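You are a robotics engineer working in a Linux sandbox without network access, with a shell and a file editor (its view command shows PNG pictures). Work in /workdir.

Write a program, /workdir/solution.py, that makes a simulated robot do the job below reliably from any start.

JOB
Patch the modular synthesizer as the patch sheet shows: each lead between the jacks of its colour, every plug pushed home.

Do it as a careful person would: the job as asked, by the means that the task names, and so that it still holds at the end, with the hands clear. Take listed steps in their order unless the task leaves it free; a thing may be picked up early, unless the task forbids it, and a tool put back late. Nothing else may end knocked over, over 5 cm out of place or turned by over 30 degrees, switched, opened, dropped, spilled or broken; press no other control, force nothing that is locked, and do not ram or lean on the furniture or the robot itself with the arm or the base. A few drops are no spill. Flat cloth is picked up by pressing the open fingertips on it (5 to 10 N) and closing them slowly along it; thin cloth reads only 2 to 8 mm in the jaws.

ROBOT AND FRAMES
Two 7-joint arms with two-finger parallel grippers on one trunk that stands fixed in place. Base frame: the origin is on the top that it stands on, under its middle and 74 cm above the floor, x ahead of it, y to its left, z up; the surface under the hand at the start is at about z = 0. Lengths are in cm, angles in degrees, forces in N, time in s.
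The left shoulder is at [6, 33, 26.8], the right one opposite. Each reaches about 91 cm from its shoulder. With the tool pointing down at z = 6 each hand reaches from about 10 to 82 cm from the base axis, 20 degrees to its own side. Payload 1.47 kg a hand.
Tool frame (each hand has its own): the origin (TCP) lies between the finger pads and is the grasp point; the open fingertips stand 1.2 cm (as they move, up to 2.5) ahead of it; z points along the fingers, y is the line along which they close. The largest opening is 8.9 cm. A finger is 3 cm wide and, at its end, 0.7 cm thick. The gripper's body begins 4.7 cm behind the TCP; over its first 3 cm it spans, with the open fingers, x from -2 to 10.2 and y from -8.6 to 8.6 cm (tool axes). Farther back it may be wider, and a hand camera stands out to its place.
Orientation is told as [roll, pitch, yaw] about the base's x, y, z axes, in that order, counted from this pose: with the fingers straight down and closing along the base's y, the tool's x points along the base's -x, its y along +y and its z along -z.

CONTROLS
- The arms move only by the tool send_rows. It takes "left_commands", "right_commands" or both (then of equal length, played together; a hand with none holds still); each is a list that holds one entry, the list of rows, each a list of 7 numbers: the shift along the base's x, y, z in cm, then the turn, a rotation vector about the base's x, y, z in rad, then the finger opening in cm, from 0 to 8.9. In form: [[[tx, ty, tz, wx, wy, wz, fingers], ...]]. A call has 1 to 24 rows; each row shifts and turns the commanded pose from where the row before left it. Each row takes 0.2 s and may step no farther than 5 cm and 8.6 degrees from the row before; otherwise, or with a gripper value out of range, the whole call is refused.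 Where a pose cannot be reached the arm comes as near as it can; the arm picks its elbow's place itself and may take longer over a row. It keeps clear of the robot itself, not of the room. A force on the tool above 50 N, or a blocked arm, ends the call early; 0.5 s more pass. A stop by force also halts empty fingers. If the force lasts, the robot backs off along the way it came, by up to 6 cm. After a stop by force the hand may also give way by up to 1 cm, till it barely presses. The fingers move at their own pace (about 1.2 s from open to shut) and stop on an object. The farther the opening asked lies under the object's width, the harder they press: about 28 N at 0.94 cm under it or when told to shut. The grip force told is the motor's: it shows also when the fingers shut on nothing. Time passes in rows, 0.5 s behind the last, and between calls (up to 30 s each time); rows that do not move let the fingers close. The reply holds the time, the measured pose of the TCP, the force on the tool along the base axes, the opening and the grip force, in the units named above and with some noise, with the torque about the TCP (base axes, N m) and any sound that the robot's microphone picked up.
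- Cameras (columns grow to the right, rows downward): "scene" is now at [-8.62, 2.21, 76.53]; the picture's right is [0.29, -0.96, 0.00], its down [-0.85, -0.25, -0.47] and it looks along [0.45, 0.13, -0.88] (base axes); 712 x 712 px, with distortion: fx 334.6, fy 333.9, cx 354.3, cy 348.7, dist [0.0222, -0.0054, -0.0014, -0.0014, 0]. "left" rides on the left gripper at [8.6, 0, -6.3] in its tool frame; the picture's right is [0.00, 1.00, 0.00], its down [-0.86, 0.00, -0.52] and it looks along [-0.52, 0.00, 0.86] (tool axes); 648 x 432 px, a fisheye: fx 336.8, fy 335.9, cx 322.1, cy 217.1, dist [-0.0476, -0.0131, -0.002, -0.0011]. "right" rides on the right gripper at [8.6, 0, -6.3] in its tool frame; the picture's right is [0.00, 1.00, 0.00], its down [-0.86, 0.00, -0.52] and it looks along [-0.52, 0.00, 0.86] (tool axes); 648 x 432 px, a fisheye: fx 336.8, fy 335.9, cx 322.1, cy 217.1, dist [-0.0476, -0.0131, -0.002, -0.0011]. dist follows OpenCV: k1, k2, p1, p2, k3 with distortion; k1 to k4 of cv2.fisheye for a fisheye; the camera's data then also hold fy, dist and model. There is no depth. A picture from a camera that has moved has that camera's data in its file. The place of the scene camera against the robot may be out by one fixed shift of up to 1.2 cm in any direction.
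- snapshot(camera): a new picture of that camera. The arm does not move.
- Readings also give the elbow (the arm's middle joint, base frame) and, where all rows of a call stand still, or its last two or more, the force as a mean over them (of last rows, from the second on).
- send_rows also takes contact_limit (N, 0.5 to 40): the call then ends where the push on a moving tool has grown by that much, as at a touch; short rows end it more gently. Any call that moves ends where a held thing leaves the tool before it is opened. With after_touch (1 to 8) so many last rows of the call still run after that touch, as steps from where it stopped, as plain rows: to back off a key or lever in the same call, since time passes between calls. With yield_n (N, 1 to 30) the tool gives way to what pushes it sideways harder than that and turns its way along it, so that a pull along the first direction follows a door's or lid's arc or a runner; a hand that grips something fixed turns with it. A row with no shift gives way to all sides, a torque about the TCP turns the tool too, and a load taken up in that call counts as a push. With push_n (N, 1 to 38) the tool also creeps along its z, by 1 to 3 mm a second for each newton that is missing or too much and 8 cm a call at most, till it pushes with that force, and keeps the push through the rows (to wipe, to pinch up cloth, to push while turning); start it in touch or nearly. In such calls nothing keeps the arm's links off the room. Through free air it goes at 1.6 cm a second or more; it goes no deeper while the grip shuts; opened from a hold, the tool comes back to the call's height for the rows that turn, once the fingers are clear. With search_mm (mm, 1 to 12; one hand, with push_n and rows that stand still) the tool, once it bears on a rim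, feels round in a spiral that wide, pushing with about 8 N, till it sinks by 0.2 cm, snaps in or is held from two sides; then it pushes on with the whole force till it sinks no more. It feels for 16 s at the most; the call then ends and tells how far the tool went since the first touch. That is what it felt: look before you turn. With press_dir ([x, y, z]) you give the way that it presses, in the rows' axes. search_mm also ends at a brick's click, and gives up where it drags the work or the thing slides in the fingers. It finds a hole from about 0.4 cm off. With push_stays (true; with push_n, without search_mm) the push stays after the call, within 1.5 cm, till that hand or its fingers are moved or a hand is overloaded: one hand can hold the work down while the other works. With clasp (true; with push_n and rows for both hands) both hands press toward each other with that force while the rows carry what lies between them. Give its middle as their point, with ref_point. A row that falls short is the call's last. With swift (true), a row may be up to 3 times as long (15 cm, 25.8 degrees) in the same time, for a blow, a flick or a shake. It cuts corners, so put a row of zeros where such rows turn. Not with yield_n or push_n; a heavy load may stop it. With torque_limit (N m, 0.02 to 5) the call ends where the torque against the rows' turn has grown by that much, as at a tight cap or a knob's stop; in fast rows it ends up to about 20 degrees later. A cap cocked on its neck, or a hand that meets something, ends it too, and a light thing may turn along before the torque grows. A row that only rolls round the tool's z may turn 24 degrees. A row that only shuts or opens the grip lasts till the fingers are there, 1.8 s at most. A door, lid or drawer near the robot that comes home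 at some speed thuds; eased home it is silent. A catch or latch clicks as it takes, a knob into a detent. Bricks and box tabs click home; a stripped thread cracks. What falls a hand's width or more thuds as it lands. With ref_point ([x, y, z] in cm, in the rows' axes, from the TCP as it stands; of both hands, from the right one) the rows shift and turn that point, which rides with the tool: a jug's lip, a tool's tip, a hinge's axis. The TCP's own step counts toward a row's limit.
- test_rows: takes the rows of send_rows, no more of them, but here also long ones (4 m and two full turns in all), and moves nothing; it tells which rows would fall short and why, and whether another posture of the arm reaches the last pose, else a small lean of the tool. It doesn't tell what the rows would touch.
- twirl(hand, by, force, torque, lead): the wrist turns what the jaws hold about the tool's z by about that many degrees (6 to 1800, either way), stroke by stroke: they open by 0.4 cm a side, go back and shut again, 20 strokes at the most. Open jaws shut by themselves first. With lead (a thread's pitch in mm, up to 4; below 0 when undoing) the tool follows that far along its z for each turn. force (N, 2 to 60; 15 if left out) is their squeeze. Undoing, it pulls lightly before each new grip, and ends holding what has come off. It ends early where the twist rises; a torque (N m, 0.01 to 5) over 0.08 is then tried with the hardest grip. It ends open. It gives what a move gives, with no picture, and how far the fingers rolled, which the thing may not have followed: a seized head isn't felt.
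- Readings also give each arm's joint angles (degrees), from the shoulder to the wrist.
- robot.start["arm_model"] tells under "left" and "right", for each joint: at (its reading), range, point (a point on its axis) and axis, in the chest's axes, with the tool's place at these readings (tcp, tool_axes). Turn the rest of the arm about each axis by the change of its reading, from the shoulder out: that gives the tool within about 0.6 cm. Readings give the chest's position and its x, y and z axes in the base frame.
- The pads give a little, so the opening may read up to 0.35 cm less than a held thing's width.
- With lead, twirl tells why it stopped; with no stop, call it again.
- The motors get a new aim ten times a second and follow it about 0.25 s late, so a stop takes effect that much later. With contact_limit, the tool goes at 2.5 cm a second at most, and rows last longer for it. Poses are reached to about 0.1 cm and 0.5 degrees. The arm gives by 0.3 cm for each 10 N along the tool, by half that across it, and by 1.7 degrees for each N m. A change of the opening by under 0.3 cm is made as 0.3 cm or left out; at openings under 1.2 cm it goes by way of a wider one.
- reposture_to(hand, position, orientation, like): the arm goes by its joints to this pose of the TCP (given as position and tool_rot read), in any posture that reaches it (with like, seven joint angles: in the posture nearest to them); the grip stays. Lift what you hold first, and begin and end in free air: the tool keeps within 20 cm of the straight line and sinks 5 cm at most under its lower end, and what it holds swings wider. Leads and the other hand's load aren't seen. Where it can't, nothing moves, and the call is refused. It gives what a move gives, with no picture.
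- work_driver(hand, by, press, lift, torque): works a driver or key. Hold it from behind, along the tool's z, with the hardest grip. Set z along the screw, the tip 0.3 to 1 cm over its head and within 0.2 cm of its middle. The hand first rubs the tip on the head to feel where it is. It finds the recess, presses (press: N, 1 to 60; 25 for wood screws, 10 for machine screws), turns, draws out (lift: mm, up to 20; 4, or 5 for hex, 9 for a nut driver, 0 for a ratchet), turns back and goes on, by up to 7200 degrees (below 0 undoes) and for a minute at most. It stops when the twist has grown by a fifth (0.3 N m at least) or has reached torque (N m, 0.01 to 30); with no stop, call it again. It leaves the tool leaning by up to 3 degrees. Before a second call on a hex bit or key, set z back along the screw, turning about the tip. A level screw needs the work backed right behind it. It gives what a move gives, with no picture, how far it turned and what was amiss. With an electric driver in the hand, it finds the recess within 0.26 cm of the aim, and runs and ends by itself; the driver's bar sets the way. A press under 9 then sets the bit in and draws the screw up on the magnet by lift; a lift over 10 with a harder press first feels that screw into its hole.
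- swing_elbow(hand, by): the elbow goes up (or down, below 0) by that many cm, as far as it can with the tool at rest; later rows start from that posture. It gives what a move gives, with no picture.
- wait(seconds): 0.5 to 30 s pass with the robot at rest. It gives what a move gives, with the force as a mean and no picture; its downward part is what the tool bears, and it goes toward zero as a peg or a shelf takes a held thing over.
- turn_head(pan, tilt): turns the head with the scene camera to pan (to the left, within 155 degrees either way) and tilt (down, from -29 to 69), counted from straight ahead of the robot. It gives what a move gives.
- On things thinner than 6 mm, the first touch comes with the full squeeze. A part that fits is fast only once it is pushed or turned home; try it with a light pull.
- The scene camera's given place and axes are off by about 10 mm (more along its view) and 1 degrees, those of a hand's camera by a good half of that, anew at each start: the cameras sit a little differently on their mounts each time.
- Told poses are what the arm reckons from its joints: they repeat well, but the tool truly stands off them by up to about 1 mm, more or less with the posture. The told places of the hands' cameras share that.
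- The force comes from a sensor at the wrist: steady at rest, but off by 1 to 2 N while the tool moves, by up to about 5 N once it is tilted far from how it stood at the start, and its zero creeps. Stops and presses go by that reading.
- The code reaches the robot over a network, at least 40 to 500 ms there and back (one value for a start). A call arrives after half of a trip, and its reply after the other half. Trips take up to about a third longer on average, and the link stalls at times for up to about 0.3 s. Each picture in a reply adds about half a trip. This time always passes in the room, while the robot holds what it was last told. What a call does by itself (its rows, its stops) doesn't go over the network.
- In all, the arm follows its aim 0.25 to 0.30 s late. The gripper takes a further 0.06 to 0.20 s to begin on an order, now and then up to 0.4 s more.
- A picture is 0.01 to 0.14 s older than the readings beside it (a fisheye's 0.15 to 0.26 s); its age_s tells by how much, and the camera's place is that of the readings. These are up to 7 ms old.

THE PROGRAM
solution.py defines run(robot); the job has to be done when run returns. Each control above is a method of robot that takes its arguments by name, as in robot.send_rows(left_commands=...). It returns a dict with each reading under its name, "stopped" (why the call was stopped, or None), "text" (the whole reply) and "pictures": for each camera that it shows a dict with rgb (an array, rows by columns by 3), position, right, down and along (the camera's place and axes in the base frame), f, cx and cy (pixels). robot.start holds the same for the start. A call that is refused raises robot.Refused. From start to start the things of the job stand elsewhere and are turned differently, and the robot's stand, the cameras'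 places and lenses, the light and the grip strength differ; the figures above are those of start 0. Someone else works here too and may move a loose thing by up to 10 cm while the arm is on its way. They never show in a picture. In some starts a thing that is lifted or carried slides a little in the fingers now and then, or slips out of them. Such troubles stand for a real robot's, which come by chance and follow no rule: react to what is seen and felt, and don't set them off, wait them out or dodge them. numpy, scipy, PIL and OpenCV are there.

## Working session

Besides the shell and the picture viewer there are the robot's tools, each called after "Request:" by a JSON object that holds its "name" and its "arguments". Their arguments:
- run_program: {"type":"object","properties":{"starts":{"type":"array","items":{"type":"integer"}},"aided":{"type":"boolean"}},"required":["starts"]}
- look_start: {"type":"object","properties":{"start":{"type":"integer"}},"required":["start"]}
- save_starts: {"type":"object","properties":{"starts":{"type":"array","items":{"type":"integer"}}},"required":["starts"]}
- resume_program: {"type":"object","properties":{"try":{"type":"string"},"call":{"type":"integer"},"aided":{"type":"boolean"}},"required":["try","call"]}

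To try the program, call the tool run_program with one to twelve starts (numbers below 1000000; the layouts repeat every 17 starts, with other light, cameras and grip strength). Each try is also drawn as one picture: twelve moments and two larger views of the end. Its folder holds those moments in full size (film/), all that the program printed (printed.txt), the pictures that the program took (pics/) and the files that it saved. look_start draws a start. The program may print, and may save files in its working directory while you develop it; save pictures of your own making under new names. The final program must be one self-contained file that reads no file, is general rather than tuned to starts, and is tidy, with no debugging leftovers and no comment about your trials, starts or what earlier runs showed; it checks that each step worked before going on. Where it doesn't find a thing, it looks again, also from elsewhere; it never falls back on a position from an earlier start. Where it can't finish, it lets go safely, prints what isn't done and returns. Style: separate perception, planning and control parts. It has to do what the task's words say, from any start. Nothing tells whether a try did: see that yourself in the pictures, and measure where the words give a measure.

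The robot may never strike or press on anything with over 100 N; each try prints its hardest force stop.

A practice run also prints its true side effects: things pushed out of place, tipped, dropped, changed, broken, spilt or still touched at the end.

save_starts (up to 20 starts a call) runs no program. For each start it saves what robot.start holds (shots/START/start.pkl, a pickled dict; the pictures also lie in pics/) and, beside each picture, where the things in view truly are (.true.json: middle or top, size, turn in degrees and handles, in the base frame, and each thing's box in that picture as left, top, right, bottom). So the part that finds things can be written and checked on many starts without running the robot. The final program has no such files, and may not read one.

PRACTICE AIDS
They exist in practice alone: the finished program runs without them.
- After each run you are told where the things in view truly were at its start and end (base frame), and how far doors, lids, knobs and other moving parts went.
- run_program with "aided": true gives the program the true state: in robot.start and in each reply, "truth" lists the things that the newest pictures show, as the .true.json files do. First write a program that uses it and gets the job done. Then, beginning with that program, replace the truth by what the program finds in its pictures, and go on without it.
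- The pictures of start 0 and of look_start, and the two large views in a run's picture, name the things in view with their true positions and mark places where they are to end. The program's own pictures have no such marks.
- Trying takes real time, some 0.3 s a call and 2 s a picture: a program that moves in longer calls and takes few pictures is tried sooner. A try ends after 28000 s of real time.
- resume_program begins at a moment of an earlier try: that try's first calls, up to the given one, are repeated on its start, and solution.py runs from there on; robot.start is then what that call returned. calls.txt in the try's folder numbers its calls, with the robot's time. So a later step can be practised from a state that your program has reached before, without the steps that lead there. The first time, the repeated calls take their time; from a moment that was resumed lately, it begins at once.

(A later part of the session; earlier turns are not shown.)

View /workdir/tmp/cmp66.png

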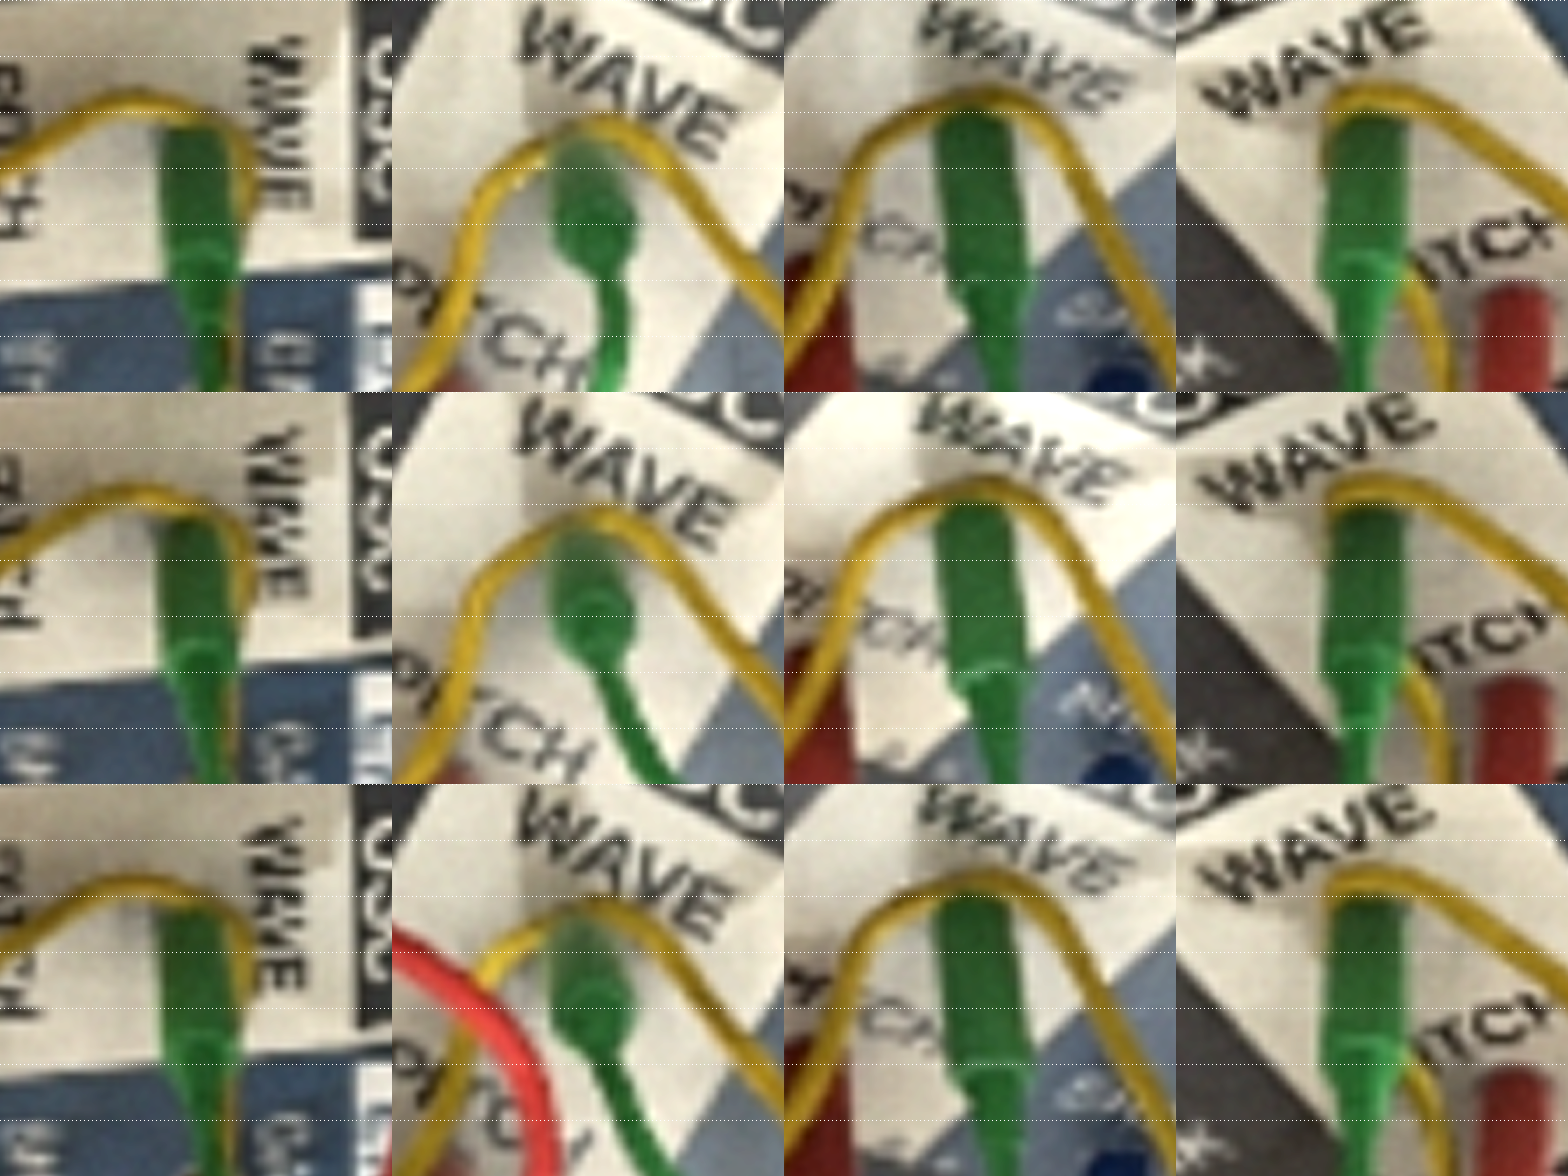

